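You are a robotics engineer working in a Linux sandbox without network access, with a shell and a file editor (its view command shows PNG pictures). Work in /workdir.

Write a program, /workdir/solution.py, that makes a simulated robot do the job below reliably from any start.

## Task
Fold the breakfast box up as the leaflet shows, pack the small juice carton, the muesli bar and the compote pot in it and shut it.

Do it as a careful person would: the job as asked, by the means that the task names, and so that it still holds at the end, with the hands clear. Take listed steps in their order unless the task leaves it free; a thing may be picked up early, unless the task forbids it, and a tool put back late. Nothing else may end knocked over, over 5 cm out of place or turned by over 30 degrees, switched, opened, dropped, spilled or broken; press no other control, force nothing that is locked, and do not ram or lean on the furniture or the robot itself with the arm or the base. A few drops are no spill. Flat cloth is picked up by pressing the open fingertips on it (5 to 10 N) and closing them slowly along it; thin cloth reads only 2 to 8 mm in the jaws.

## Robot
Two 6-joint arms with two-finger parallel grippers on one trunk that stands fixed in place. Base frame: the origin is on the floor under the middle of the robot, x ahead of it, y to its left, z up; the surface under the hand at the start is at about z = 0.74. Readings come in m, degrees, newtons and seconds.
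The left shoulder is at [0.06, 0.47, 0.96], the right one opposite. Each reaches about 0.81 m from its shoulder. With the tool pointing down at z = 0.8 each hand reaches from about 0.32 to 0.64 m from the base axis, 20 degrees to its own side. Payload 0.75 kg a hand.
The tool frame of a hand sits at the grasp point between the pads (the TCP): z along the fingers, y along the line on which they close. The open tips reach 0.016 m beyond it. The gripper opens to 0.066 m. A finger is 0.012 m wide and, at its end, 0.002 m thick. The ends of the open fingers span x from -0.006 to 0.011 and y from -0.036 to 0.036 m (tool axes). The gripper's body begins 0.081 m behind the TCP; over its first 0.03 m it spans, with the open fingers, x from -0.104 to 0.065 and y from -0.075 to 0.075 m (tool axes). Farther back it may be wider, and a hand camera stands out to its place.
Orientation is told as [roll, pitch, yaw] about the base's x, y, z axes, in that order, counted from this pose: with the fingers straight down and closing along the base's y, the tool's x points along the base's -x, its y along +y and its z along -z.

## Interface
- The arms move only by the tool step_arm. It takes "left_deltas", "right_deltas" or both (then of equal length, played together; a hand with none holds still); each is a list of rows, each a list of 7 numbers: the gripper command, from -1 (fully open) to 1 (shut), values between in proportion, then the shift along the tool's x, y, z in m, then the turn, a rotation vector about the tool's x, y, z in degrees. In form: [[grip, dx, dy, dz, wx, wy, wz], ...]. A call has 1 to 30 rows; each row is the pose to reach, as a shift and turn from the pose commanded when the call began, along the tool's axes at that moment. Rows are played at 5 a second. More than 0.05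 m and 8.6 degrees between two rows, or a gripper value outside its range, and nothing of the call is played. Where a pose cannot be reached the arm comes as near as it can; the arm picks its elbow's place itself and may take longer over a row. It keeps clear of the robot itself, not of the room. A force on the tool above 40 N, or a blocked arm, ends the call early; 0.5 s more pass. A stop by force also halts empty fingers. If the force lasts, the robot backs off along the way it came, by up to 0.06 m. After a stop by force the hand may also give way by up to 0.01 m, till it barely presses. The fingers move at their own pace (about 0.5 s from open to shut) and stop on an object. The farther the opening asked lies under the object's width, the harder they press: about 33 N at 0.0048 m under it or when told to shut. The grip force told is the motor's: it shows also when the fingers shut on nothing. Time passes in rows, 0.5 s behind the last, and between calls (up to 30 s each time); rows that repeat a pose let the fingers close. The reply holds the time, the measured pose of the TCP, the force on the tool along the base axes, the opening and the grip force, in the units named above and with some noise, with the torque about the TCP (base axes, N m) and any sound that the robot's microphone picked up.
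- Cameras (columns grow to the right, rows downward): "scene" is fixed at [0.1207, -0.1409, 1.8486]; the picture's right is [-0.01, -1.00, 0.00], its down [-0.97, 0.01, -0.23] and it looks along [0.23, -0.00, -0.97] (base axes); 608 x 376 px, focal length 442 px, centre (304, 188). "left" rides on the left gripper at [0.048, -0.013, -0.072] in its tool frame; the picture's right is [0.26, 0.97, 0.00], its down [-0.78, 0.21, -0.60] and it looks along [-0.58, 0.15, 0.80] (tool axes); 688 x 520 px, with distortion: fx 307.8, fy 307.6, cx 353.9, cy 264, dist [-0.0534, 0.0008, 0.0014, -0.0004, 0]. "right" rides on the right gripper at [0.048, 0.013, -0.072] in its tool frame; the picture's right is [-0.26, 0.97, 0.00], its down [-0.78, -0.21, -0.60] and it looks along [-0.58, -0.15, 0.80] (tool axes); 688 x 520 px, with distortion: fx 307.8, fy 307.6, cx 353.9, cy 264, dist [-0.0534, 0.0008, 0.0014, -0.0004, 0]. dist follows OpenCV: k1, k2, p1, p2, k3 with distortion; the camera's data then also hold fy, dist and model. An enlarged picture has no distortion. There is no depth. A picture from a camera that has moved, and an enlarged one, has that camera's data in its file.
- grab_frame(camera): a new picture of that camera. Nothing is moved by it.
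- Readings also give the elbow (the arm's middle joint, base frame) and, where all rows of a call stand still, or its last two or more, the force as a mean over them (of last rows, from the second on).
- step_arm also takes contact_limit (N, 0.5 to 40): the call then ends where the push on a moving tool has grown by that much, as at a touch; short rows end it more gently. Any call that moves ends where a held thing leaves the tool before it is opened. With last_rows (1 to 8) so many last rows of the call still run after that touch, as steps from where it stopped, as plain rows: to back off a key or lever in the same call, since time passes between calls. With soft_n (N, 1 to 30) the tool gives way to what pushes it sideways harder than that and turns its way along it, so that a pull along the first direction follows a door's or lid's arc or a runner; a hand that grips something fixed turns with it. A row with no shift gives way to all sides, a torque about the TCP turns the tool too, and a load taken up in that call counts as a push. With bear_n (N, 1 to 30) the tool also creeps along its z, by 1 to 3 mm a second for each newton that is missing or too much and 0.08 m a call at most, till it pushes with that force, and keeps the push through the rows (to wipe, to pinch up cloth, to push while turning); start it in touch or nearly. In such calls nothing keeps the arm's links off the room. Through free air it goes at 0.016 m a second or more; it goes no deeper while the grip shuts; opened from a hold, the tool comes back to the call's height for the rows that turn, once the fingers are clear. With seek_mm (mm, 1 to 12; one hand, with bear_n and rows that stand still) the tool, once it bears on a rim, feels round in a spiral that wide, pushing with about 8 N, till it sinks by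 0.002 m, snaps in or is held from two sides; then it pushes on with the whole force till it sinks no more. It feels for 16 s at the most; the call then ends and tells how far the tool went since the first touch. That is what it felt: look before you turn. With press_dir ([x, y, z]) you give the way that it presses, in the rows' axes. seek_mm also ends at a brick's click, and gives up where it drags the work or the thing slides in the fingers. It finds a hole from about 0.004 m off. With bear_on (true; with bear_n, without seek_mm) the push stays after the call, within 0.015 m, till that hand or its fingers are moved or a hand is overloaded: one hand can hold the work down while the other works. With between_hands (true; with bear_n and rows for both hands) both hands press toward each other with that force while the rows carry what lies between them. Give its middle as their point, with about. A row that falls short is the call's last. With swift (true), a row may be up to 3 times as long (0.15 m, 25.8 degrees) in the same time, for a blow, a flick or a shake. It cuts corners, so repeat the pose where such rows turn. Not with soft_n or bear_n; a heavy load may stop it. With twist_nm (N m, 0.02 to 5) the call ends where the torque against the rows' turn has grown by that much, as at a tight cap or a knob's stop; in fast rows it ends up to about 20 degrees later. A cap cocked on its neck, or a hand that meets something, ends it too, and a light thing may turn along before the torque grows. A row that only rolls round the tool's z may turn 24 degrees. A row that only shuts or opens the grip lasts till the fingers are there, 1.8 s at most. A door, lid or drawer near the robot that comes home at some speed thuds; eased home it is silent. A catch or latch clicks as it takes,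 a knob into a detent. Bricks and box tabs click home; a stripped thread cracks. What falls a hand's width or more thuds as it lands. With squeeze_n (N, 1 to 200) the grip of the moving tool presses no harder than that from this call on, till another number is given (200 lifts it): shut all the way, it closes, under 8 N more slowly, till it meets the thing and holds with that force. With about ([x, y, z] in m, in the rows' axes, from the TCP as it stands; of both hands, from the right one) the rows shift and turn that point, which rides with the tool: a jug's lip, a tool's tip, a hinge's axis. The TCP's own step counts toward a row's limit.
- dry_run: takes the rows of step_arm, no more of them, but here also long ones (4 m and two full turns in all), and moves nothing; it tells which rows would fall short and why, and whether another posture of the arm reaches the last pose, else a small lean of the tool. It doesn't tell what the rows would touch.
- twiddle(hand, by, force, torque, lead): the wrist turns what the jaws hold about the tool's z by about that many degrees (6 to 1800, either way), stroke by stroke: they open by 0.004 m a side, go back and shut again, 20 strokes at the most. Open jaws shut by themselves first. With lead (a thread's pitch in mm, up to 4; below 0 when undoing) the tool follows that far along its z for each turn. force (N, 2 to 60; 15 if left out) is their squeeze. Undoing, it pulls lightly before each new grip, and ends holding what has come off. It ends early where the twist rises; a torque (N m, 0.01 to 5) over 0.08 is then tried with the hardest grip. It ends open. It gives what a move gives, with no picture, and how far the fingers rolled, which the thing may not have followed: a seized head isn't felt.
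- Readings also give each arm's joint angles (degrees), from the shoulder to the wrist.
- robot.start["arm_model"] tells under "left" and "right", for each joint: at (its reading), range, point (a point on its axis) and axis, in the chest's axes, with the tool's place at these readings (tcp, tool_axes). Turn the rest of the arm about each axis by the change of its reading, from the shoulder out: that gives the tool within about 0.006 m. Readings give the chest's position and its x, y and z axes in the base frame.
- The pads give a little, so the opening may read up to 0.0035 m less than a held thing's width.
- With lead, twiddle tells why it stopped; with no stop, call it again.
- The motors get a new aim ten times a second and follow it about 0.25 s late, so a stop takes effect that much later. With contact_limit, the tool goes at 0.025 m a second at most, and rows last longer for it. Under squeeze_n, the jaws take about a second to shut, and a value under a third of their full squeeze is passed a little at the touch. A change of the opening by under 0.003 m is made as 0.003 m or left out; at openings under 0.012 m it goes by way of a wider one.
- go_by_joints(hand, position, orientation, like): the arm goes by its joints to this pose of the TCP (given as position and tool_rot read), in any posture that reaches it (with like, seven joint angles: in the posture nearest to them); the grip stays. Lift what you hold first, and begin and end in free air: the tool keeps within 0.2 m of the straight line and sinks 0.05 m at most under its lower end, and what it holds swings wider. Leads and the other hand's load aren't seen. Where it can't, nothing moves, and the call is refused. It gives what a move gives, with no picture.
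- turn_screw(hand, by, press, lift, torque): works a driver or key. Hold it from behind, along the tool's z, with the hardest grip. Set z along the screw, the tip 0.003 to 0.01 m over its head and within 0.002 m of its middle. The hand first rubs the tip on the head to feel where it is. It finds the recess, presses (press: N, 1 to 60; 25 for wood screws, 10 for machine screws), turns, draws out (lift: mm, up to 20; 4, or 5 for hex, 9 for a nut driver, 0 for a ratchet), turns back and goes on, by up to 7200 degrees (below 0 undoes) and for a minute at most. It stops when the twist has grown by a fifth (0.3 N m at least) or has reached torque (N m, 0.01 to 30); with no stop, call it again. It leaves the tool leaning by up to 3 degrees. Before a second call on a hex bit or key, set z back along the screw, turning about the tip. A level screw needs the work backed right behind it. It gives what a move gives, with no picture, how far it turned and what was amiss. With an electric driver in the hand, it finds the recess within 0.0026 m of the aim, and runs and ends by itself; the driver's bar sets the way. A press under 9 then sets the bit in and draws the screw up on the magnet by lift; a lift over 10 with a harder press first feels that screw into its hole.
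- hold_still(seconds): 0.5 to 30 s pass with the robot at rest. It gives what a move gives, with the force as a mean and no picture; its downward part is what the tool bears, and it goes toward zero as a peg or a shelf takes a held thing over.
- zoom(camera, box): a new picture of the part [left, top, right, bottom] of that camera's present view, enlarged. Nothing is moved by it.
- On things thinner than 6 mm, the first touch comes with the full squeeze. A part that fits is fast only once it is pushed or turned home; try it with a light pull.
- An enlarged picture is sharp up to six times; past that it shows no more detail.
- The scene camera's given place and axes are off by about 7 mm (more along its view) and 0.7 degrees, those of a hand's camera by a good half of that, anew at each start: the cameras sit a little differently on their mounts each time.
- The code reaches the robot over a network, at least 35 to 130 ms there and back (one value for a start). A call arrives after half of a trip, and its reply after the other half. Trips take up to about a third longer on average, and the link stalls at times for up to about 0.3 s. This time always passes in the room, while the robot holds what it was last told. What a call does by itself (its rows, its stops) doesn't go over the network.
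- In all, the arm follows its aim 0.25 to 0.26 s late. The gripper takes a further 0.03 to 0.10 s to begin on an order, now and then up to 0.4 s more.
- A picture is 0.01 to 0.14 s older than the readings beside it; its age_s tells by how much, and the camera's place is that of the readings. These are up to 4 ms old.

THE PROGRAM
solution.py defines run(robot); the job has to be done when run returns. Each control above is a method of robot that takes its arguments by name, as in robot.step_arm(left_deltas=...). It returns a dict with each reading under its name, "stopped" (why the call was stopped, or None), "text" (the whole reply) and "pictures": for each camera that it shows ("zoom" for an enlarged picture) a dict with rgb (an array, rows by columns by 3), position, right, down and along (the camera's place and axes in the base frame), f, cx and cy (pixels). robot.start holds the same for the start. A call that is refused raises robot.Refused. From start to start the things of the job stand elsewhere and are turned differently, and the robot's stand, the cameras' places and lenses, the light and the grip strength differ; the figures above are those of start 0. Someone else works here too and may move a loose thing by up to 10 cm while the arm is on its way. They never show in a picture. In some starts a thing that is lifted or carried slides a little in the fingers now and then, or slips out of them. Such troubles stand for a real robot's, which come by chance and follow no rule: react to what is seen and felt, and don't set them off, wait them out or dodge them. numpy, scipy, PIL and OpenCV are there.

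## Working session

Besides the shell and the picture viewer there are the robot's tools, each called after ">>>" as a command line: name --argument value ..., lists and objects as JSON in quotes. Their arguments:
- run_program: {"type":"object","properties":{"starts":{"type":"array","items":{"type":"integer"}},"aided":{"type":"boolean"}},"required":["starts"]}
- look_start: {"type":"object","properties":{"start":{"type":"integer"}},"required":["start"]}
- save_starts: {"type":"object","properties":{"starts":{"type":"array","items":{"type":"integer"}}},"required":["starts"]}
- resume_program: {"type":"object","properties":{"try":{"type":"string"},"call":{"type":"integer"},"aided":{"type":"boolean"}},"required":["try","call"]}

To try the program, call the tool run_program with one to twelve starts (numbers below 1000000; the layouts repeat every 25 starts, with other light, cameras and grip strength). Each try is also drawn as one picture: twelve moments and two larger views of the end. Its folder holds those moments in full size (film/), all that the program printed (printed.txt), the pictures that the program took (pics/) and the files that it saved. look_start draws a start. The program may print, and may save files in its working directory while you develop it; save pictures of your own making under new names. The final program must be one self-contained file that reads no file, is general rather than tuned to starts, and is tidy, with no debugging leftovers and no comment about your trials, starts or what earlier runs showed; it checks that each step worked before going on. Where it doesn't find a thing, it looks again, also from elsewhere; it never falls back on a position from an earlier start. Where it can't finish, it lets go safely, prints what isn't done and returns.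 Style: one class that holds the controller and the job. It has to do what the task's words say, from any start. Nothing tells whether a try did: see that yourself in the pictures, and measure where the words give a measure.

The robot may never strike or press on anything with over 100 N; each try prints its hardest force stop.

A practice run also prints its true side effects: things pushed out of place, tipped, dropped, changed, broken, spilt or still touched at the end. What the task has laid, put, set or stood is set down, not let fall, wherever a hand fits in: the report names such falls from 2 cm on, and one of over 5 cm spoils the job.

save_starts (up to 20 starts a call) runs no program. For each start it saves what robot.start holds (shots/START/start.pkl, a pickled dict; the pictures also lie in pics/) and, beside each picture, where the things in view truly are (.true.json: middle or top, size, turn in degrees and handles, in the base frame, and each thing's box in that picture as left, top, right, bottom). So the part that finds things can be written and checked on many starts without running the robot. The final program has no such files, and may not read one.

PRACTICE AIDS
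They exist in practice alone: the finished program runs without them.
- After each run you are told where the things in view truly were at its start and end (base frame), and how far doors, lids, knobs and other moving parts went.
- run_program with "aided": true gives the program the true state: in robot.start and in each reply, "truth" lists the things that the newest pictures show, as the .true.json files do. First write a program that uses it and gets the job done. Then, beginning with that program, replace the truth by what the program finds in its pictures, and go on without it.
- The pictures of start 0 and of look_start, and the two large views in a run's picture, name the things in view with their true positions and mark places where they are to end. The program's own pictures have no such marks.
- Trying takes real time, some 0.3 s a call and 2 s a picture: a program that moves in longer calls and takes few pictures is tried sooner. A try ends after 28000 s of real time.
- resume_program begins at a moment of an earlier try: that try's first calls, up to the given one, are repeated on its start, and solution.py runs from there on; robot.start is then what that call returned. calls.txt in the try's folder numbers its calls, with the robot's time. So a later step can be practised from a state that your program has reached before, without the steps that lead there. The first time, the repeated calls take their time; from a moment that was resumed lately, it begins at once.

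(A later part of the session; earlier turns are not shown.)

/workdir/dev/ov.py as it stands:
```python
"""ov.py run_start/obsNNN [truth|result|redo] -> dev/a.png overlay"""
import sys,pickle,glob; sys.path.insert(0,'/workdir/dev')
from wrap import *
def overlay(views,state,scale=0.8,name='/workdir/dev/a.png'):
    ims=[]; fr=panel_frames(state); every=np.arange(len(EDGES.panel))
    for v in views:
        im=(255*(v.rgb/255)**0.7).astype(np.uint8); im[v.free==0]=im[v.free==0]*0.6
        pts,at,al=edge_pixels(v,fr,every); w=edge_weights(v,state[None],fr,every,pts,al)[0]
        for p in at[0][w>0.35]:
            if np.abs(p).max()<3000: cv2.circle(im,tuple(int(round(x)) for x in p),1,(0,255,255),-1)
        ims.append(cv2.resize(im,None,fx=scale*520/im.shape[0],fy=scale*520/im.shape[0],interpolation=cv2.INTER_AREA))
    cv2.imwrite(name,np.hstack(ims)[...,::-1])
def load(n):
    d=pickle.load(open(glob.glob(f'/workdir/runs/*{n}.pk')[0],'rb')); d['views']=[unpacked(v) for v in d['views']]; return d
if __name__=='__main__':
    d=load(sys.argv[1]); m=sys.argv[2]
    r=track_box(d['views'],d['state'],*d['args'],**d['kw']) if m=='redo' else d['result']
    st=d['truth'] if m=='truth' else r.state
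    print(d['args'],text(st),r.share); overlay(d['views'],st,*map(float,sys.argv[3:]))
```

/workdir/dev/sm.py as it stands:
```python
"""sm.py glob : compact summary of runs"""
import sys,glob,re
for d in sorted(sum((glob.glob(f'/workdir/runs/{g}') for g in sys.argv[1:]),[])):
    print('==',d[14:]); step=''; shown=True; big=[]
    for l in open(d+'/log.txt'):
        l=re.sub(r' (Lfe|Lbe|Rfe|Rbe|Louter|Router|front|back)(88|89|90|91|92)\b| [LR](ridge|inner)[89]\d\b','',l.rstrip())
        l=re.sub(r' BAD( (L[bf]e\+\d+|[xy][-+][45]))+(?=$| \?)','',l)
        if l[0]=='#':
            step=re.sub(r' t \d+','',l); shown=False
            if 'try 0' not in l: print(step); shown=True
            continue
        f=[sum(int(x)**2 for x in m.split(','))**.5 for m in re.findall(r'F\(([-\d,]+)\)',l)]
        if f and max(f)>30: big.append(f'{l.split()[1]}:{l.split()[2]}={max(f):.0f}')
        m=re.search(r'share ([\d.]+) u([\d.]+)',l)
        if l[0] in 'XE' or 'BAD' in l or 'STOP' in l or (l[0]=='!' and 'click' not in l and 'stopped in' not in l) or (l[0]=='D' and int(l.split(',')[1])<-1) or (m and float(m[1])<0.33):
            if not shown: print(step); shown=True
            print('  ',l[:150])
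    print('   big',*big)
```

```bash
cd /workdir; cp dev/final.py dev/final_079.py; python dev/sm.py '079*'; cat runs/079_start106/printed.txt; grep -v '^\.' runs/079_start106/log.txt | cut -c1-220 | head -70
```

```text
== 079_start100
#15 bend_flaps  try 1 call 393
   O 34 (358,-18,-90) lid-34 tuck36 Lwing172 Rbe86 Rwing102 share 0.48 u0.6 err (0,0,0) BAD Lwing-69
#21 shut  try 0 call 553
   END 22 shut  (350,-29,-87) lid91 tuck89 Lwing92 Rwing91 t 955 real 2751
   big
== 079_start101
#21 shut  try 0 call 494
   END 22 shut  (350,-26,-91) lid90 tuck85 Lwing93 Rwing91 t 866 real 2453
   big
== 079_start102
#6 fold_wall front try 0 call 216
   O 22 (397,0,-91) front145 back83 Lfe-6 Lbe-6 Rfe-22 share 0.47 u0.4 err (-6,1,2) BAD x-6
#21 shut  try 0 call 543
   O 56 (362,-15,-90) lid38 tuck63 Lwing93 Rwing91 share 0.45 u0.8 err (-1,1,0) BAD tuck-7
   END 22 shut  (359,-17,-91) lid88 tuck89 Lwing93 Rwing91 t 942 real 2595
   big
== 079_start103
#6 fold_wall front try 0 call 189
   O 17 (397,1,-90) front145 back84 Lfe-6 Lbe-6 Rfe-23 share 0.48 u0.3 err (-6,2,0) BAD x-6
#18 pack juice try 0 call 432
   X RuntimeError the juice is not in the hand ['pack:1235', 'pick_up:1177']
   . 447 let_go:1STOP L(-250,0,133)e(0,0,0)F(-1,-5,2)w48/0 R(437,103,66)e(0,0,0)F(0,0,1)w0.0/23
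#18 pack juice try 1 call 457
#21 shut  try 0 call 532
   END 22 shut  (357,-26,-93) lid91 tuck89 Lfe87 Lwing95 Rwing94 t 938 real 2546
   big 161:pin:5=31
== 079_start105
#4 align_blank  try 0 call 148
   O 16 (296,32,-90)  share 0.42 u0.6 err (13,1,1) BAD x+13
#5 fold_wall back try 1 call 176
   O 20 (389,7,-91) back145 tuck4 Lbe-6 Rbe-22 share 0.30 u0.3 err (1,1,1)
   O 21 (389,7,-91) back145 tuck4 Lbe-6 Rbe-22 share 0.32 u0.4 err (1,-1,1)
#15 bend_flaps  try 0 call 379
   O 38 (357,-20,-90) lid-33 Rbe84 share 0.37 u0.9 err (1,2,0) BAD lid+38
   O 39 (305,-54,-91) lid-31 tuck35 Rwing14 share 0.45 u3.4 err (1,-2,1) BAD tuck+10 Rwing+18
#15 bend_flaps  try 1 call 433
   O 41 (356,-19,-90) lid-31 tuck38 Rwing15 share 0.43 u0.4 err (0,0,0) BAD front+9
   O 42 (356,-18,-90) lid-33 tuck34 Rbe84 Rwing14 share 0.32 u0.6 err (2,1,-1) BAD front+11
   O 43 (356,-18,-90) lid-33 tuck34 Rbe84 Rwing14 share 0.33 u0.5 err (2,1,-1) BAD front+9
#17 pack bar try 0 call 487
   O 47 (354,-21,-90) lid-34 tuck69 Lwing103 Rwing102 share 0.39 u0.5 err (1,-1,0) BAD front+10 tuck+11
#18 pack juice try 0 call 515
   O 52 (355,-21,-91) lid-34 tuck69 Lwing103 Rbe84 Rwing101 share 0.37 u0.4 err (1,0,1) BAD front+10 tuck+10
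#19 pack pot try 0 call 546
   O 57 (355,-21,-91) lid-34 tuck69 Lwing103 Rwing102 share 0.37 u0.4 err (1,0,1) BAD front+10 tuck+9
#21 shut  try 0 call 596
   O 62 (355,-21,-91) lid38 tuck69 Lwing93 Rbe84 Rwing94 share 0.32 u0.5 err (2,6,0) BAD y+6 front+11 tuck+10
   O 63 (355,-21,-91) lid38 tuck69 Lwing93 Rbe84 Rwing94 share 0.32 u0.5 err (2,6,0) BAD y+6 front+10 tuck+10
   O 64 (355,-21,-91) lid38 tuck69 Lwing93 Rbe84 Rwing94 share 0.44 u0.8 err (2,5,0) BAD y+5 front+11
   END 22 shut  (353,-27,-91) front101 lid91 tuck89 Lwing93 Rbe84 Rwing94 t 991 real 2762
   big
== 079_start106
#2 look_around  try 1 call 87
#2 look_around  try 2 call 115
#2 look_around  try 3 call 143
   END 3 look_around  (354,-154,-63)  t 226 real 448
   big
== 079_start107
#21 shut  try 0 call 506
   END 22 shut  (350,-23,-90) lid88 tuck87 Lwing90 Rwing90 t 893 real 2462
   big
== 079_start108
#21 shut  try 0 call 507
   END 22 shut  (355,-17,-93) lid90 tuck86 Lwing94 Rwing88 t 874 real 2435
   big 218:fold_wall:38=30
== 079_start109
#4 align_blank  try 1 call 166
#21 shut  try 0 call 545
   END 22 shut  (361,-19,-90) lid87 tuck89 Lwing91 Rwing94 t 934 real 2573
   big
== 079_start111
#21 shut  try 0 call 484
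   END 22 shut  (361,-20,-90) lid89 tuck85 Lbe87 Lwing93 Rwing89 t 857 real 2421
   big
== 079_start112
#15 bend_flaps  try 0 call 378
   O 39 (396,2,-90) tuck-4 share 0.43 u0.4 err (1,-2,0) BAD Rbe-8 ?front
   O 40 (356,-17,-91) tuck-4 share 0.36 u0.4 err (0,-2,2) BAD Rbe-8
   O 42 (355,-27,-89) lid-36 tuck60 Lwing103 Rwing102 share 0.47 u2.5 err (1,-2,0) BAD Rbe-8 ?lid
#17 pack bar try 0 call 435
   O 45 (355,-27,-89) lid-36 tuck60 Lwing103 Rfe86 Rwing102 share 0.54 u0.5 err (0,-3,0) BAD Rbe-8
#19 pack pot try 0 call 498
   O 55 (355,-27,-89) lid-35 tuck60 Lwing103 Rfe86 Rwing104 share 0.46 u0.3 err (1,-1,0) BAD Rbe-8
#21 shut  try 0 call 542
   O 60 (358,-14,-91) lid-34 tuck60 Lwing95 Rwing91 share 0.42 u0.3 err (0,-1,1) BAD Rbe-8
   O 62 (356,-14,-91) lid39 tuck59 Lwing95 Rfe86 Rwing91 share 0.47 u0.7 err (1,-1,1) BAD Rbe-8 ?tuck
   O 63 (349,-18,-89) lid91 tuck90 Lwing95 Rfe86 Rwing91 share 0.43 u0.4 err (1,0,1) BAD Rbe-8
   END 22 shut  (347,-16,-88) lid91 tuck90 Lwing95 Rfe86 Rwing91 t 938 real 2538
   big
== 079_start120
#21 shut  try 0 call 506
   END 22 shut  (358,-26,-89) lid89 tuck85 Lwing93 Rwing91 t 869 real 2489
   big
#0 calibrate  try 0 call 0 t 0
c 2 ('left', 186, 0.98) [ 366.8 -146.1  -63.2]
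c 3 ('left', 197, 0.94) [ 362.2 -148.9  -63.2]
c 4 ('left', 210, 0.99) [ 365.7 -150.5  -63.1]
c 5 ('left', 190, 0.98) [ 363.2 -151.9  -63.2]
c 6 ('left', 168, 1.0) [ 363.9 -151.5  -63.2]
c 7 ('left', 157, 0.94) [ 364.7 -152.7  -63.2]
c 8 ('left', 224, 0.96) [ 365.1 -152.5  -63.2]
c 9 ('right', 147, 0.91) [ 358.  -155.9  -63.8]
c 10 ('right', 151, 0.94) [ 357.8 -156.   -63.8]
c 11 ('right', 206, 0.95) [ 356.  -156.8  -64. ]
c 12 ('right', 203, 0.94) [ 356.1 -156.8  -64. ]
c 13 ('right', 194, 0.99) [ 356.2 -156.8  -64. ]
c 14 ('right', 157, 0.94) [ 356.3 -156.7  -63.9]
c 15 ('right', 237, 0.96) [ 356.  -156.9  -64. ]
#1 find_table  try 0 call 52 t 82
T 5 [-0.706 -0.683]
#2 look_around  try 0 call 59 t 86
A 1 scene juice 0.36 (287,528) ('err', '(-48,913)', -68, 0.74, 0)
A 2 scene bar 0.22 (554,357) ('err', '(0,34)', 48, 0.74, 0)
A 3 scene pot 0.25 (737,-333) ('err', '(-6,-17)', '', 0.74, 0)
A 4 right juice 0.15 (737,-321) ('err', '(402,64)', 20, 0.74, 0)
A 5 right bar 0.00 (200,-660) ('err', '(-354,-983)', 70, 0.74, 0)
A 6 right pot 0.14 (737,-324) ('err', '(-6,-8)', '', 0.74, 0)
A 7 right juice 0.83 (332,-387) ('err', '(-3,-2)', 0, 0.74, 0)
A 8 right bar 0.00 (200,-660) ('err', '(-354,-983)', 70, 0.74, 0)
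A 9 right pot 0.16 (734,-318) ('err', '(-9,-2)', '', 0.74, 0)
A 10 right bar 0.00 (200,-660) ('err', '(-354,-983)', 70, 0.74, 0)
A 11 right pot 0.01 (710,-327) ('err', '(-33,-11)', '', 0.74, 0)
A 12 right bar 0.00 (200,-660) ('err', '(-354,-983)', 70, 0.74, 0)
A 13 right pot 0.00 (725,-327) ('err', '(-18,-11)', '', 0.74, 0)
A 14 left bar 0.90 (560,318) ('err', '(6,-5)', 0, 0.74, 0)
A 15 left pot 0.00 (806,435) ('err', '(63,751)', '', 0.74, 0)
A 16 left pot 0.34 (779,552) ('err', '(36,868)', '', 0.74, 0)
A 17 left pot 0.30 (788,567) ('err', '(45,883)', '', 0.74, 0)
A 18 left pot 0.00 (818,189) ('err', '(75,505)', '', 0.74, 0)
#2 look_around  try 1 call 87 t 125
A 19 scene pot 0.23 (737,-333) ('err', '(-6,-17)', '', 0.74, 0)
A 20 right pot 0.13 (734,-321) ('err', '(-9,-5)', '', 0.74, 0)
A 21 right pot 0.16 (734,-318) ('err', '(-9,-2)', '', 0.74, 0)
A 22 right pot 0.00 (710,-327) ('err', '(-33,-11)', '', 0.74, 0)
A 23 right pot 0.00 (725,-327) ('err', '(-18,-11)', '', 0.74, 0)
A 24 left pot 0.00 (815,279) ('err', '(72,595)', '', 0.74, 0)
A 25 left pot 0.32 (779,555) ('err', '(36,871)', '', 0.74, 0)
A 26 left pot 0.28 (788,567) ('err', '(45,883)', '', 0.74, 0)
A 27 left pot 0.00 (818,174) ('err', '(75,490)', '', 0.74, 0)
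#2 look_around  try 2 call 115 t 158
A 28 scene pot 0.29 (788,597) ('err', '(45,913)', '', 0.74, 0)
A 29 right pot 0.11 (734,-321) ('err', '(-9,-5)', '', 0.74, 0)
A 30 right pot 0.12 (734,-318) ('err', '(-9,-2)', '', 0.74, 0)
A 31 right pot 0.00 (710,-327) ('err', '(-33,-11)', '', 0.74, 0)
A 32 right pot 0.00 (725,-327) ('err', '(-18,-11)', '', 0.74, 0)
A 33 left pot 0.00 (818,210) ('err', '(75,526)', '', 0.74, 0)
A 34 left pot 0.33 (782,555) ('err', '(39,871)', '', 0.74, 0)
A 35 left pot 0.25 (788,567) ('err', '(45,883)', '', 0.74, 0)
A 36 left pot 0.00 (200,-660) ('err', '(-543,-344)', '', 0.74, 0)
#2 look_around  try 3 call 143 t 192
A 37 scene pot 0.26 (791,597) ('err', '(48,913)', '', 0.74, 0)
A 38 right pot 0.12 (734,-321) ('err', '(-9,-5)', '', 0.74, 0)
A 39 right pot 0.14 (734,-318) ('err', '(-9,-2)', '', 0.74, 0)
A 40 right pot 0.00 (710,-327) ('err', '(-33,-11)', '', 0.74, 0)
A 41 right pot 0.00 (722,-327) ('err', '(-21,-11)', '', 0.74, 0)
A 42 left pot 0.00 (812,225) ('err', '(69,541)', '', 0.74, 0)
A 43 left pot 0.34 (782,558) ('err', '(39,874)', '', 0.74, 0)
A 44 left pot 0.31 (791,567) ('err', '(48,883)', '', 0.74, 0)
A 45 left pot 0.00 (812,177) ('err', '(69,493)', '', 0.74, 0)
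END 3 look_around  (354,-154,-63)  t 226 real 448
```

View /workdir/runs/079_start106/film.png

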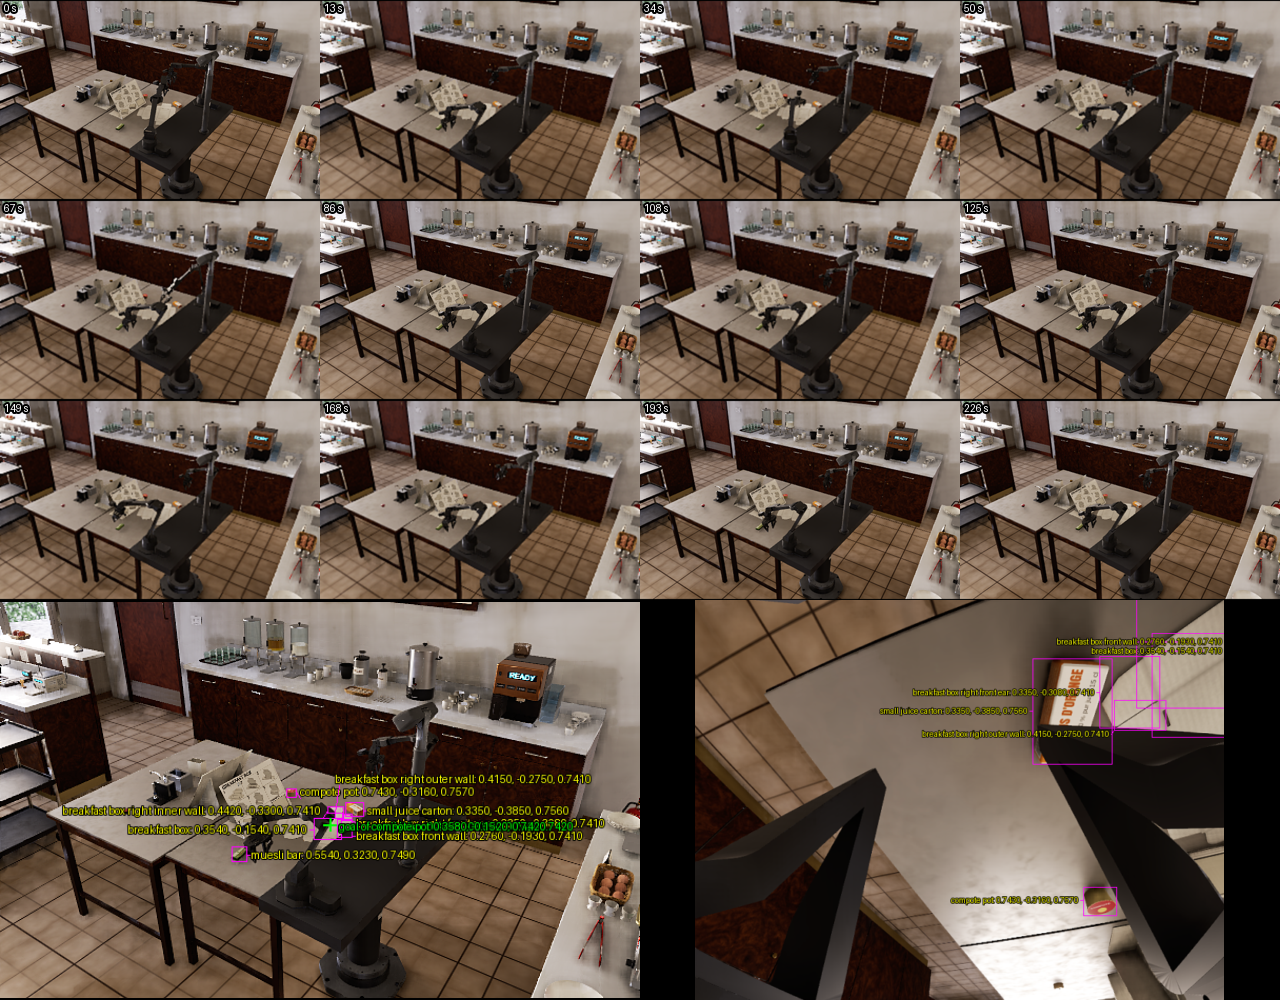

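```bash
cd /workdir; cat src/p2_vision.py; cat dev/av.py; cat dev/ea.py
```

```text
# ---------------------------------------------------------------------------------------------------- pictures

DIRECTIONS = 12


def make_view(picture):
    left, _, right = np.linalg.svd(np.array([picture["right"], picture["down"], picture["along"]], float).T)
    rgb = np.asarray(picture["rgb"], np.float32)
    gray = np.log(cv2.GaussianBlur(rgb.mean(2), (0, 0), 0.8) + 8)
    return SimpleNamespace(rgb=rgb, gray=gray, grain=np.median(np.abs(np.gradient(gray, axis=1))[gray >= np.median(gray)]),
                           place=np.array(picture["position"], float), axes=left @ right, dist=picture.get("dist"),
                           focal=np.array([picture["f"], picture.get("fy", picture["f"])]),
                           centre=np.array([picture["cx"], picture["cy"]]) - 0.5,
                           free=np.ones(rgb.shape[:2], np.uint8), maps={})


def lens(view, points):
    """Pixels of points given in the camera's frame; what lies behind the camera falls outside the picture."""
    depth = np.maximum(points[..., 2], 1e-3)
    x, y = points[..., 0] / depth, points[..., 1] / depth
    if view.dist is not None:
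        k1, k2, p1, p2, k3 = view.dist
        x, y = np.clip(x, -2, 2), np.clip(y, -2, 2)
        r = np.minimum(x * x + y * y, 4)
        x, y = x * k + 2 * p1 * x * y + p2 * (r + 2 * x * x), y * k + p1 * (r + 2 * y * y) + 2 * p2 * x * y
    return np.stack([x, y], -1) * view.focal + view.centre


def pixels(view, points):
    return lens(view, (points - view.place) @ view.axes)


def frame_around(view, points):
    """The part of the picture (left, top, right, bottom) that holds these points with some room around them."""
    at, size = pixels(view, points), np.array(view.gray.shape[::-1])
    half = size / 2 * min(((np.ptp(at, axis=0) + 36) / size).max(), 1)
    middle = np.clip((at.min(0) + at.max(0)) / 2, half, size - half)
    return np.r_[middle - half, middle + half].astype(int).tolist()


def sample(image, at, border=cv2.BORDER_REPLICATE):
    at = np.clip(at, -9999, 9999).astype(np.float32)
    return cv2.remap(image, at[..., 0], at[..., 1], cv2.INTER_LINEAR, borderMode=border)


def is_free(view, at):
    return sample(view.free, at, cv2.BORDER_CONSTANT) > 0


def hide(view, pieces, margin):
    """Marks what these convex bodies cover, and the picture's rim, as not to be used."""
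    covered = np.zeros_like(view.free)
    covered[[0, -1]] = covered[:, [0, -1]] = 1
    share = np.linspace(0, 0.5, 4)[:, None, None, None]
    for corners in pieces:
        points = ((corners[:, None] * share + corners * (1 - share)).reshape(-1, 3) - view.place) @ view.axes
        points = points[points[:, 2] > 0.012]
        if len(points) > 2:
            hull = cv2.convexHull(np.clip(lens(view, points), -9999, 9999).astype(np.int32))
            cv2.fillConvexPoly(covered, hull, 1)
            cv2.polylines(covered, [hull], True, 1, 2 * margin)
    view.free[cv2.dilate(covered, np.ones((5, 5), np.uint8)) > 0] = 0


def edge_maps(view, reach):
    """For each direction, how much more than around it a pixel has an edge within reach (pixels)."""
    if 0 not in view.maps:
        gx, gy = (cv2.Sobel(view.gray, cv2.CV_32F, 1 - k, k) / 8 for k in (0, 1))
        thin = cv2.Canny((gx * 4000).astype(np.int16), (gy * 4000).astype(np.int16), 28, 56, L2gradient=True) > 0
        power = gx * gx + gy * gy
        strength, heading = thin * view.free * power / (power + 0.025 ** 2), angle_of(gy, -gx)
        view.maps[0] = [strength * np.clip(1.8 - np.abs((heading - k * 180 / DIRECTIONS + 90) % 180 - 90) / 12, 0, 1)
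                        for k in range(DIRECTIONS)]
    if reach not in view.maps:
        near = [cv2.blur(cv2.dilate(edges, np.ones((reach | 1, reach | 1), np.uint8)), (reach | 1, reach | 1))
                for edges in view.maps[0]]
        view.maps[reach] = np.array([(a - 0.8 * cv2.blur(a, (4 * reach + 17,) * 2)) * view.free for a in near])
    return view.maps[reach]


def unhidden(view, frames, points):
    """Whether no panel of the box lies between the camera and these points: states by points."""
    seen = np.ones(points.shape[:2], bool)
    for k in range(len(NAMES)):
        axes, origin = frames[0][:, k], frames[1][:, k, None]
        eye, end = (view.place * 1000 - origin) @ axes, (points * 1000 - origin) @ axes
        behind = end[..., 2] * np.sign(eye[..., 2]) < -1.2
        share = end[..., 2:] / np.where(behind[..., None], end[..., 2:] - eye[..., 2:], 1)
        seen &= ~(behind & (panel_at(end + share * (eye - end)) == k))
    return seen


def edge_pixels(view, frames, chosen):
    """Where the chosen edge points are, where they show, and their directions in the picture."""
    points = placed(frames, EDGES.panel[chosen], EDGES.place[chosen])
    at = pixels(view, points)
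    return points, at, pixels(view, placed(frames, EDGES.panel[chosen], (EDGES.place + EDGES.along)[chosen])) - at


def edge_weights(view, states, frames, chosen, points, along):
    """How much each edge point counts: not if hidden, little on a flat crease or where it is seen end on."""
    panel = EDGES.panel[chosen]
    length = np.linalg.norm(along, axis=-1) * np.linalg.norm(points - view.place, axis=-1) * 1000 / view.focal[0]
    weight = np.minimum(length, 1) * np.where(EDGES.folds[chosen], np.clip(np.abs(states[:, 2 + panel]) / 80, 0.2, 0.7), 1)
    for hand in HANDS:
        ears = carried_by(f"{hand} front ear", f"{hand} back ear")[panel]
        weight[np.ix_(states[:, STATE.index(f"{hand} outer")] > 65, ears)] = 0
    return weight * unhidden(view, frames, points)


def edge_support(view, at, along, slack):
    """How far the picture bears out edges at these pixels in these directions, within slack (radians)."""
    maps = edge_maps(view, min((3, 5, 9, 15, 25), key=lambda reach: abs(reach - 2 * slack * view.focal[0])))
    direction = np.round(angle_of(along[..., 0], along[..., 1]) * DIRECTIONS / 180).astype(int) % DIRECTIONS
    column, row = (np.clip(at[..., k] + 0.5, 0, maps.shape[2 - k] - 1).astype(int) for k in (0, 1))
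    return maps[direction, row, column]


def edge_score(views, states, chosen, slack, rigid=False):
    """How well the chosen edges lie on edges of the pictures, within slack (mm), for each of the states."""
    total, frames = 0, panel_frames(states)
    for view in views:
        points, at, along = edge_pixels(view, frames, chosen)
        some = slice(len(states) // 2, len(states) // 2 + 1) if rigid else slice(None)
        weight = edge_weights(view, states[some], [f[some] for f in frames], chosen, points[some], along[some])
        distance = np.linalg.norm(frames[1][len(states) // 2, 0] - view.place * 1000)
        total = total + (edge_support(view, at, along, slack / distance) * weight).sum(1)
    return total


def nearest_edges(view, at, normal, reach, signed=False):
    """Offsets (pixels) along the normals to the edges next to these pixels, and whether there is one."""
    steps = np.arange(-reach - 1, reach + 1.01, 0.5)
    line = at[:, None] + steps[:, None] * normal[:, None]
    beside = (normal[:, ::-1] * [-1.4, 1.4])[:, None]
    slope = -2 * np.gradient(sum(sample(view.gray, line + k * beside) for k in range(-2, 3)) / 5, axis=1)
    slope = (slope if signed else np.abs(slope)) * is_free(view, line)
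    before, here, after = slope[:, :-2], slope[:, 1:-1], slope[:, 2:]
    merit = np.minimum(here, 0.05 + 0.15 * here) * np.exp(-0.5 * (steps[1:-1] / reach) ** 2)
    merit[(here < before) | (here < after) | (here < 2.5 * view.grain)] = 0
    best = np.arange(len(at)), merit.argmax(1)
    curve = np.minimum(before[best] - 2 * here[best] + after[best], -1e-9)
    return steps[best[1] + 1] + 0.25 * np.clip((before[best] - after[best]) / curve, -1, 1), merit[best] > 0


def robust_step(slopes, offsets, reach, prior, pull, noise):
    """The change that explains most offsets, held by a prior that pulls toward pull; also its information matrix."""
    change = np.zeros(len(pull))
    for spread in np.geomspace(reach, max(reach / 8, noise), 6):
        weight = (2 * spread * (1 + ((offsets - slopes @ change) / spread) ** 2)) ** -2
        information = slopes.T @ (slopes * weight[:, None])
        change = np.linalg.solve(information + np.diag(prior), slopes.T @ (weight * offsets) + prior * pull)
    return change, information


def shown_edges(view, states, frames):
    """Of the edge points that show in the first state: their pixels in each state, their directions and weights."""
    every = np.arange(len(EDGES.panel))
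    points, at, along = edge_pixels(view, frames, every)
    weight = edge_weights(view, states[:1], [part[:1] for part in frames], every, points[:1], along[:1])[0]
    shown = (weight > 0.35) & is_free(view, at[:1])[0]
    return at[:, shown], along[0, shown], weight[shown]


def edge_tally(view, state):
    """How much edge should show in this picture, and how much of it does. Edges that cover each other count once."""
    frames = panel_frames(state)
    (at,), along, weight = shown_edges(view, state[None], frames)
    heading, apart = unit(along), at[:, None] - at
    covering = ((np.abs((apart * heading[:, ::-1] * [1, -1]).sum(2)) < 3.5) & (np.abs(heading @ heading.T) > 0.94)
                & (np.abs((apart * heading).sum(2)) <= 2.5 * np.linalg.norm(along, axis=1)))
    weight = weight / covering.sum(1)
    return weight.sum(), weight @ edge_support(view, at, along, 2 / np.linalg.norm(frames[1][0, 0] - view.place * 1000))


def refine_box(views, expected, leeway):
    """Fits the whole state to the edges; tells also how unsure each value is and how well the pictures bear it out."""
    state = expected
    for reach in (7, 4, 2.5):
        states = np.vstack([state, state + 0.01 * np.eye(len(state))])
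        frames = panel_frames(states)
        slopes, offsets = [np.zeros((0, len(state)))], [np.zeros(0)]
        for view in views:
            at, along, _ = shown_edges(view, states, frames)
            if along.size:
                normal = unit(along[:, ::-1] * [1, -1])
                offset, found = nearest_edges(view, at[0], normal, reach)
                slopes.append((((at[1:] - at[0]) * normal).sum(2).T / 0.01)[found])
                offsets.append(offset[found])
        change, information = robust_step(np.vstack(slopes), np.concatenate(offsets), reach, leeway ** -2.0,
                                          expected - state, 1.5)
        state = state + change
    shown, found = np.sum([edge_tally(view, state) for view in views], 0)
    return SimpleNamespace(state=state, share=found / (shown + 10), merit=found - 0.3 * shown,
                           unsure=np.sqrt(np.diag(np.linalg.inv(information + np.diag(leeway ** -2.0)))))


def search_place(score, state, shift, swing):
    """The place and heading within shift (mm) and swing of the state's that scores best, from coarse to fine."""
    step, seeds = min(max(shift / 6, 3.0), 14.0), [state]
    while True:
        moves = np.arange(-np.ceil(shift / step), np.ceil(shift / step) + 1) * step
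        turns = np.arange(-np.ceil(swing / step * 3), np.ceil(swing / step * 3) + 1) * step / 3
        grid = np.zeros((len(moves) ** 2, len(state)))
        grid[:, :2] = list(product(moves, moves))
        groups = [seed + grid + np.eye(len(state))[2] * angle for seed in seeds for angle in turns]
        if len(grid) < 200:
            groups = [np.vstack(groups[k:k + len(turns)]) for k in range(0, len(groups), len(turns))]
        scores = np.concatenate([score(group, step) for group in groups])
        states, seeds = np.vstack(groups), []
        if step <= 3:
            return states[scores.argmax()]
        for _ in range(10 if step > 8 else 3):
            seeds.append(states[scores.argmax()])
            scores[(np.abs(states - seeds[-1])[:, :3] * [1, 1, 3]).max(1) < 1.5 * step] = -np.inf
        shift, swing, step = step, step / 3, step / 2


def search_box(views, state, panels, shift, swing):
    chosen = np.flatnonzero(panels[EDGES.panel])
    return search_place(lambda states, step: edge_score(views, states, chosen[::4 if step > 6 else 2], 0.8 * step, True),
                        state, shift, swing)


def search_crease(views, state, name, low, high, panels):
    """The states with the likeliest angles for this crease, judged by these panels, and their scores."""
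    states = np.tile(state, (int((high - low) / 2) + 2, 1))
    states[:, STATE.index(name)] = np.linspace(low, high, len(states))
    scores = sum(edge_score(views, states, np.flatnonzero(panels[EDGES.panel]), slack) for slack in (2, 5))
    peaks = [k for k in np.argsort(-scores) if k == max(k - 4, 0) + scores[max(k - 4, 0):k + 5].argmax()]
    return [(scores[k], states[k]) for k in peaks[:3]]


def track_box(views, state, creases, shift):
    """Finds the box within shift (mm) of the state's place, with these creases anywhere in their ranges."""
    for reach in (shift, 12):
        state = search_box(views, state, ~carried_by(*creases), reach, min(0.6 * reach, 40))
    guesses = [(0, state)]
    names = [name for name in NAMES if name in creases]
    for k, name in enumerate(names):
        panels = carried_by(name) & ~carried_by(*names[k + 1:])
        guesses = sorted(((before + score, better) for before, guess in guesses
                          for score, better in search_crease(views, guess, name, *creases[name], panels)),
                         key=lambda guess: -guess[0])[:9]
    leeway = np.array([4, 4, 4] + [6 if name in creases else 0.3 if name.startswith(HANDS) else 2 for name in NAMES[1:]])
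    return max((refine_box(views, guess, leeway) for _, guess in guesses), key=lambda fit: fit.merit)


def sight_blank(view, axes, origin, reaches):
    """Fits the flat blank's axes and origin in the camera's frame, starting from these."""
    flat, along = (EDGES.place[EDGES.bare] + CARD * UP) / 1000, EDGES.along[EDGES.bare]
    first_axes, first_origin = axes, origin
    for reach in reaches:
        points = flat @ axes.T + origin
        at = lens(view, points)
        normal = unit((lens(view, points + 1e-4 * along @ axes.T) - at)[:, ::-1] * [-1, 1])
        shown = is_free(view, at[None])[0]
        offset, found = nearest_edges(view, at, normal, reach, signed=True)
        points, at, normal, offset = (a[shown & found] for a in (points, at, normal, offset))
        if len(at) < 12:
            return None
        middle = points.mean(0)
        moves = list(np.eye(3)) + [np.cross(axis, points - middle) for axis in np.eye(3)]
        slopes = np.array([((lens(view, points + 1e-5 * move) - at) * normal).sum(1) / 1e-5 for move in moves]).T
        back = first_axes @ axes.T
        pull = np.r_[back @ (middle - origin) + first_origin - middle, np.radians(turn_of(back))]
        change, information = robust_step(slopes, offset, reach, np.repeat([0.03, 0.1], 3) ** -2, pull, 0.5)
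        rotation = turn(np.degrees(change[3:]))
        axes, origin = rotation @ axes, rotation @ (origin - middle) + middle + change[:3]
    hits = (np.abs(offset - slopes @ change) < 1.2).sum()
    return SimpleNamespace(axes=axes, origin=origin, middle=middle, information=information, hits=hits,
                           share=hits / shown.sum())


def plane_pixels(view, xs, ys, height):
    return pixels(view, np.stack(np.meshgrid(xs, ys, [height]), -1)[:, :, 0])


def tint(view, name):
    """How much each pixel has the colour of this article: green, orange or red."""
    usable = view.rgb[view.free > 0]
    pale = usable[(np.ptp(usable, axis=1) < 0.42 * usable.max(1)) & (usable.sum(1) >= np.median(usable.sum(1)))]
    white = np.median(pale, 0) + 1 if len(pale) else np.ones(3)
    red, green, blue = np.moveaxis(cv2.GaussianBlur(view.rgb, (0, 0), 0.6) * (white.mean() / white), -1, 0)
    if name == "bar":
        return np.clip((green - np.maximum(red, blue)) / (green + 12) / 0.08 - 0.5, 0, 1).astype(np.float32)
    hue = (green - blue) / np.maximum(red - blue, 1)
    hue = np.where(view.rgb[..., 0] > 225, np.minimum(hue, 0.6), hue)  # orange that is lit too brightly looks yellow
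    fits = np.interp(hue, *(([0.1, 0.22], [1, 0]) if name == "pot" else ([0.1, 0.22, 0.62, 0.76], [0, 1, 1, 0])))
    return (fits * np.clip((red - blue) / (red + 12) / 0.15 - 2, 0, 1)).astype(np.float32)


def article_patterns(name, yaw, foot, cell):
    """In the plane of an article's top: where its colour is due (above 0) and where not, and the same for brightness."""
    length, width, _ = GOODS[name]
    half = int((np.hypot(length, width) / 2 + 14 + np.abs(foot).max()) / cell)
    x, y = np.meshgrid(*[np.arange(-half, half + 1) * cell] * 2)

    def outside(share):
        dx, dy = x - share * foot[0], y - share * foot[1]
        u, v = dx * cos(yaw) + dy * sin(yaw), dy * cos(yaw) - dx * sin(yaw)
        edge = np.hypot(u, v) - 28 if name == "pot" else np.maximum(np.abs(u) - length / 2, np.abs(v) - width / 2)
        return u, v, edge

    def spread(area):
        return (area / area.sum()).astype(np.float32)

    u, v, edge = outside(0)
    top = np.clip(0.5 - edge / cell, 0, 1)
    body = edge if name == "pot" else np.min([outside(share)[2] for share in np.linspace(0, 1, 5)], 0)
    around = spread(np.clip(body / cell + 0.5, 0, 1) * (body < 14))
    colour = spread(top) - 1.5 * around
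    if name == "juice":
        white = top * (u > -19.5) * ((v < 1) | (v > 19))
        colour = spread(top * (u < -19.5) + 0.4 * (1 - top) * (body < 0)) - 0.7 * spread(white) - around
    return colour, spread(top * (edge > -14)) - spread((1 - top) * (edge < 14)), spread(top)


def find_article(view, name, low, high, cell):
    """The best match for an article with its middle between these corners, on a grid of this many mm."""
    height, rim = GOODS[name][2], int(110 / cell)
    xs, ys = (np.arange(-rim, (b - a) * 1000 / cell + rim) * cell / 1000 + a for a, b in zip(low, high))
    at = plane_pixels(view, xs, ys, TABLE + height / 1000)
    free = is_free(view, at).astype(np.float32)
    colour, red = sample(tint(view, name), at) * free, sample(view.rgb[..., 0], at) * free
    bright = np.clip(red / (cv2.dilate(cv2.blur(red, (int(15 / cell),) * 2), np.ones((rim, rim))) + 1) * 2.5 - 1, 0, 1)
    if name != "juice":
        disc = cv2.getStructuringElement(cv2.MORPH_ELLIPSE, (int(24 / cell) | 1,) * 2)
        colour = cv2.morphologyEx(colour, cv2.MORPH_CLOSE, disc)

    def match(yaw, middle):
        foot = (view.place[:2] - middle) * height / (view.place[2] - TABLE)
        coloured, lit, top = article_patterns(name, yaw, foot, cell)
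        scores = cv2.filter2D(colour, -1, coloured)
        if name == "juice":
            scores *= 0.6 + 0.8 * cv2.filter2D(bright, -1, lit)
        _, score, _, (column, row) = cv2.minMaxLoc(scores[rim:-rim, rim:-rim])
        shown = (cv2.getRectSubPix(free, top.shape, (column + rim, row + rim)) * top).sum()
        return SimpleNamespace(place=np.array([xs[column + rim], ys[row + rim]]), yaw=yaw, score=score, shown=shown)

    best = match(0, np.add(low, high) / 2)
    if name != "pot":
        for turns in (np.arange(0, 360, 20), np.arange(0, 360, 15), np.arange(-9, 10, 3), (-1.5, 0, 1.5)):
            best = max([match(best.yaw + angle, best.place) for angle in turns], key=lambda found: found.score)
    return best


def find_leaflet(view):
    """The place (mm) and heading of the leaflet's foot, found by its outline and its grid, or None."""
    shares = np.linspace(0.02, 0.98, 20)
    lines = ([(420 * share - 210, up, 1, 0) for up in (0, 92, 178, 263, 297) for share in shares]
             + [(across, 263 * share, 0, 1) for across in (-210, -68, 68, 210) for share in shares])
    across, up, rightward, upward = np.transpose(lines)

    def score(places, step):
        at = pixels(view, on_leaflet(places, across, up))
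        along = pixels(view, on_leaflet(places, across + rightward, up + upward)) - at
        return edge_support(view, at, along, (step + 2) / 1000 / np.linalg.norm(view.place - [0.7, 0.1, 0.87])).mean(1)

    place = search_place(score, np.array([620.0, 80, -90]), 200, 20)
    return place if score(place[None], 3)[0] > 0.22 else None


"""av.py run/artNNN ... -> picture + tint"""
from ov import *
ims=[]
for n in sys.argv[1:]:
    d=pickle.load(open(glob.glob(f'/workdir/runs/*{n}.pk')[0],'rb')); v=unpacked(d['view']); r=find_article(v,d['name'],*d['args']); print(n,d['name'],round(r.score,2),r.place.round(3),d['truth']['centre'])
    im=(255*(v.rgb/255)**0.7).astype(np.uint8); t=(tint(v,d['name'])*255).astype(np.uint8)[...,None].repeat(3,2); t[v.free==0]=60
    ims.append(cv2.resize(np.vstack([im,t]),(500,740),interpolation=cv2.INTER_AREA))
cv2.imwrite('/workdir/dev/a.png',np.hstack(ims)[...,::-1])
"""ea.py glob : re-run article finder"""
from ov import *
for f in sorted(sum((glob.glob(f'/workdir/runs/{g}.pk') for g in sys.argv[1:]),[])):
    d=pickle.load(open(f,'rb')); v=unpacked(d['view']); r=find_article(v,d['name'],*d['args']); T=d['truth']
    if not T: continue
    e=(r.place-T['centre'][:2])*1000; seen=is_free(v,pixels(v,article_points(d['name'],SimpleNamespace(place=T['centre'][:2],yaw=T['yaw'])))[None]).mean(); ey=(r.yaw-T['yaw']+90)%180-90 if d['name']!='pot' else 0
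    ok=np.linalg.norm(e)<9 and abs(ey)<7
    if (ok and r.score<0.5) or (not ok and (r.score>0.2 or seen>0.8)): print(f[14:-3],v.camera,d['name'],f'{r.score:.2f} seen {seen:.1f} shown {r.shown:.1f}',ints(e),round(ey))
```

```bash
cd /workdir/dev; python av.py 079_start106/art003 079_start106/art006 079_start106/art009
```

```text
079_start106/art003 pot 0.25 [ 0.737 -0.333] [0.743, -0.316, 0.757]
079_start106/art006 pot 0.14 [ 0.737 -0.324] [0.743, -0.316, 0.757]
079_start106/art009 pot 0.16 [ 0.734 -0.318] [0.743, -0.316, 0.757]
```

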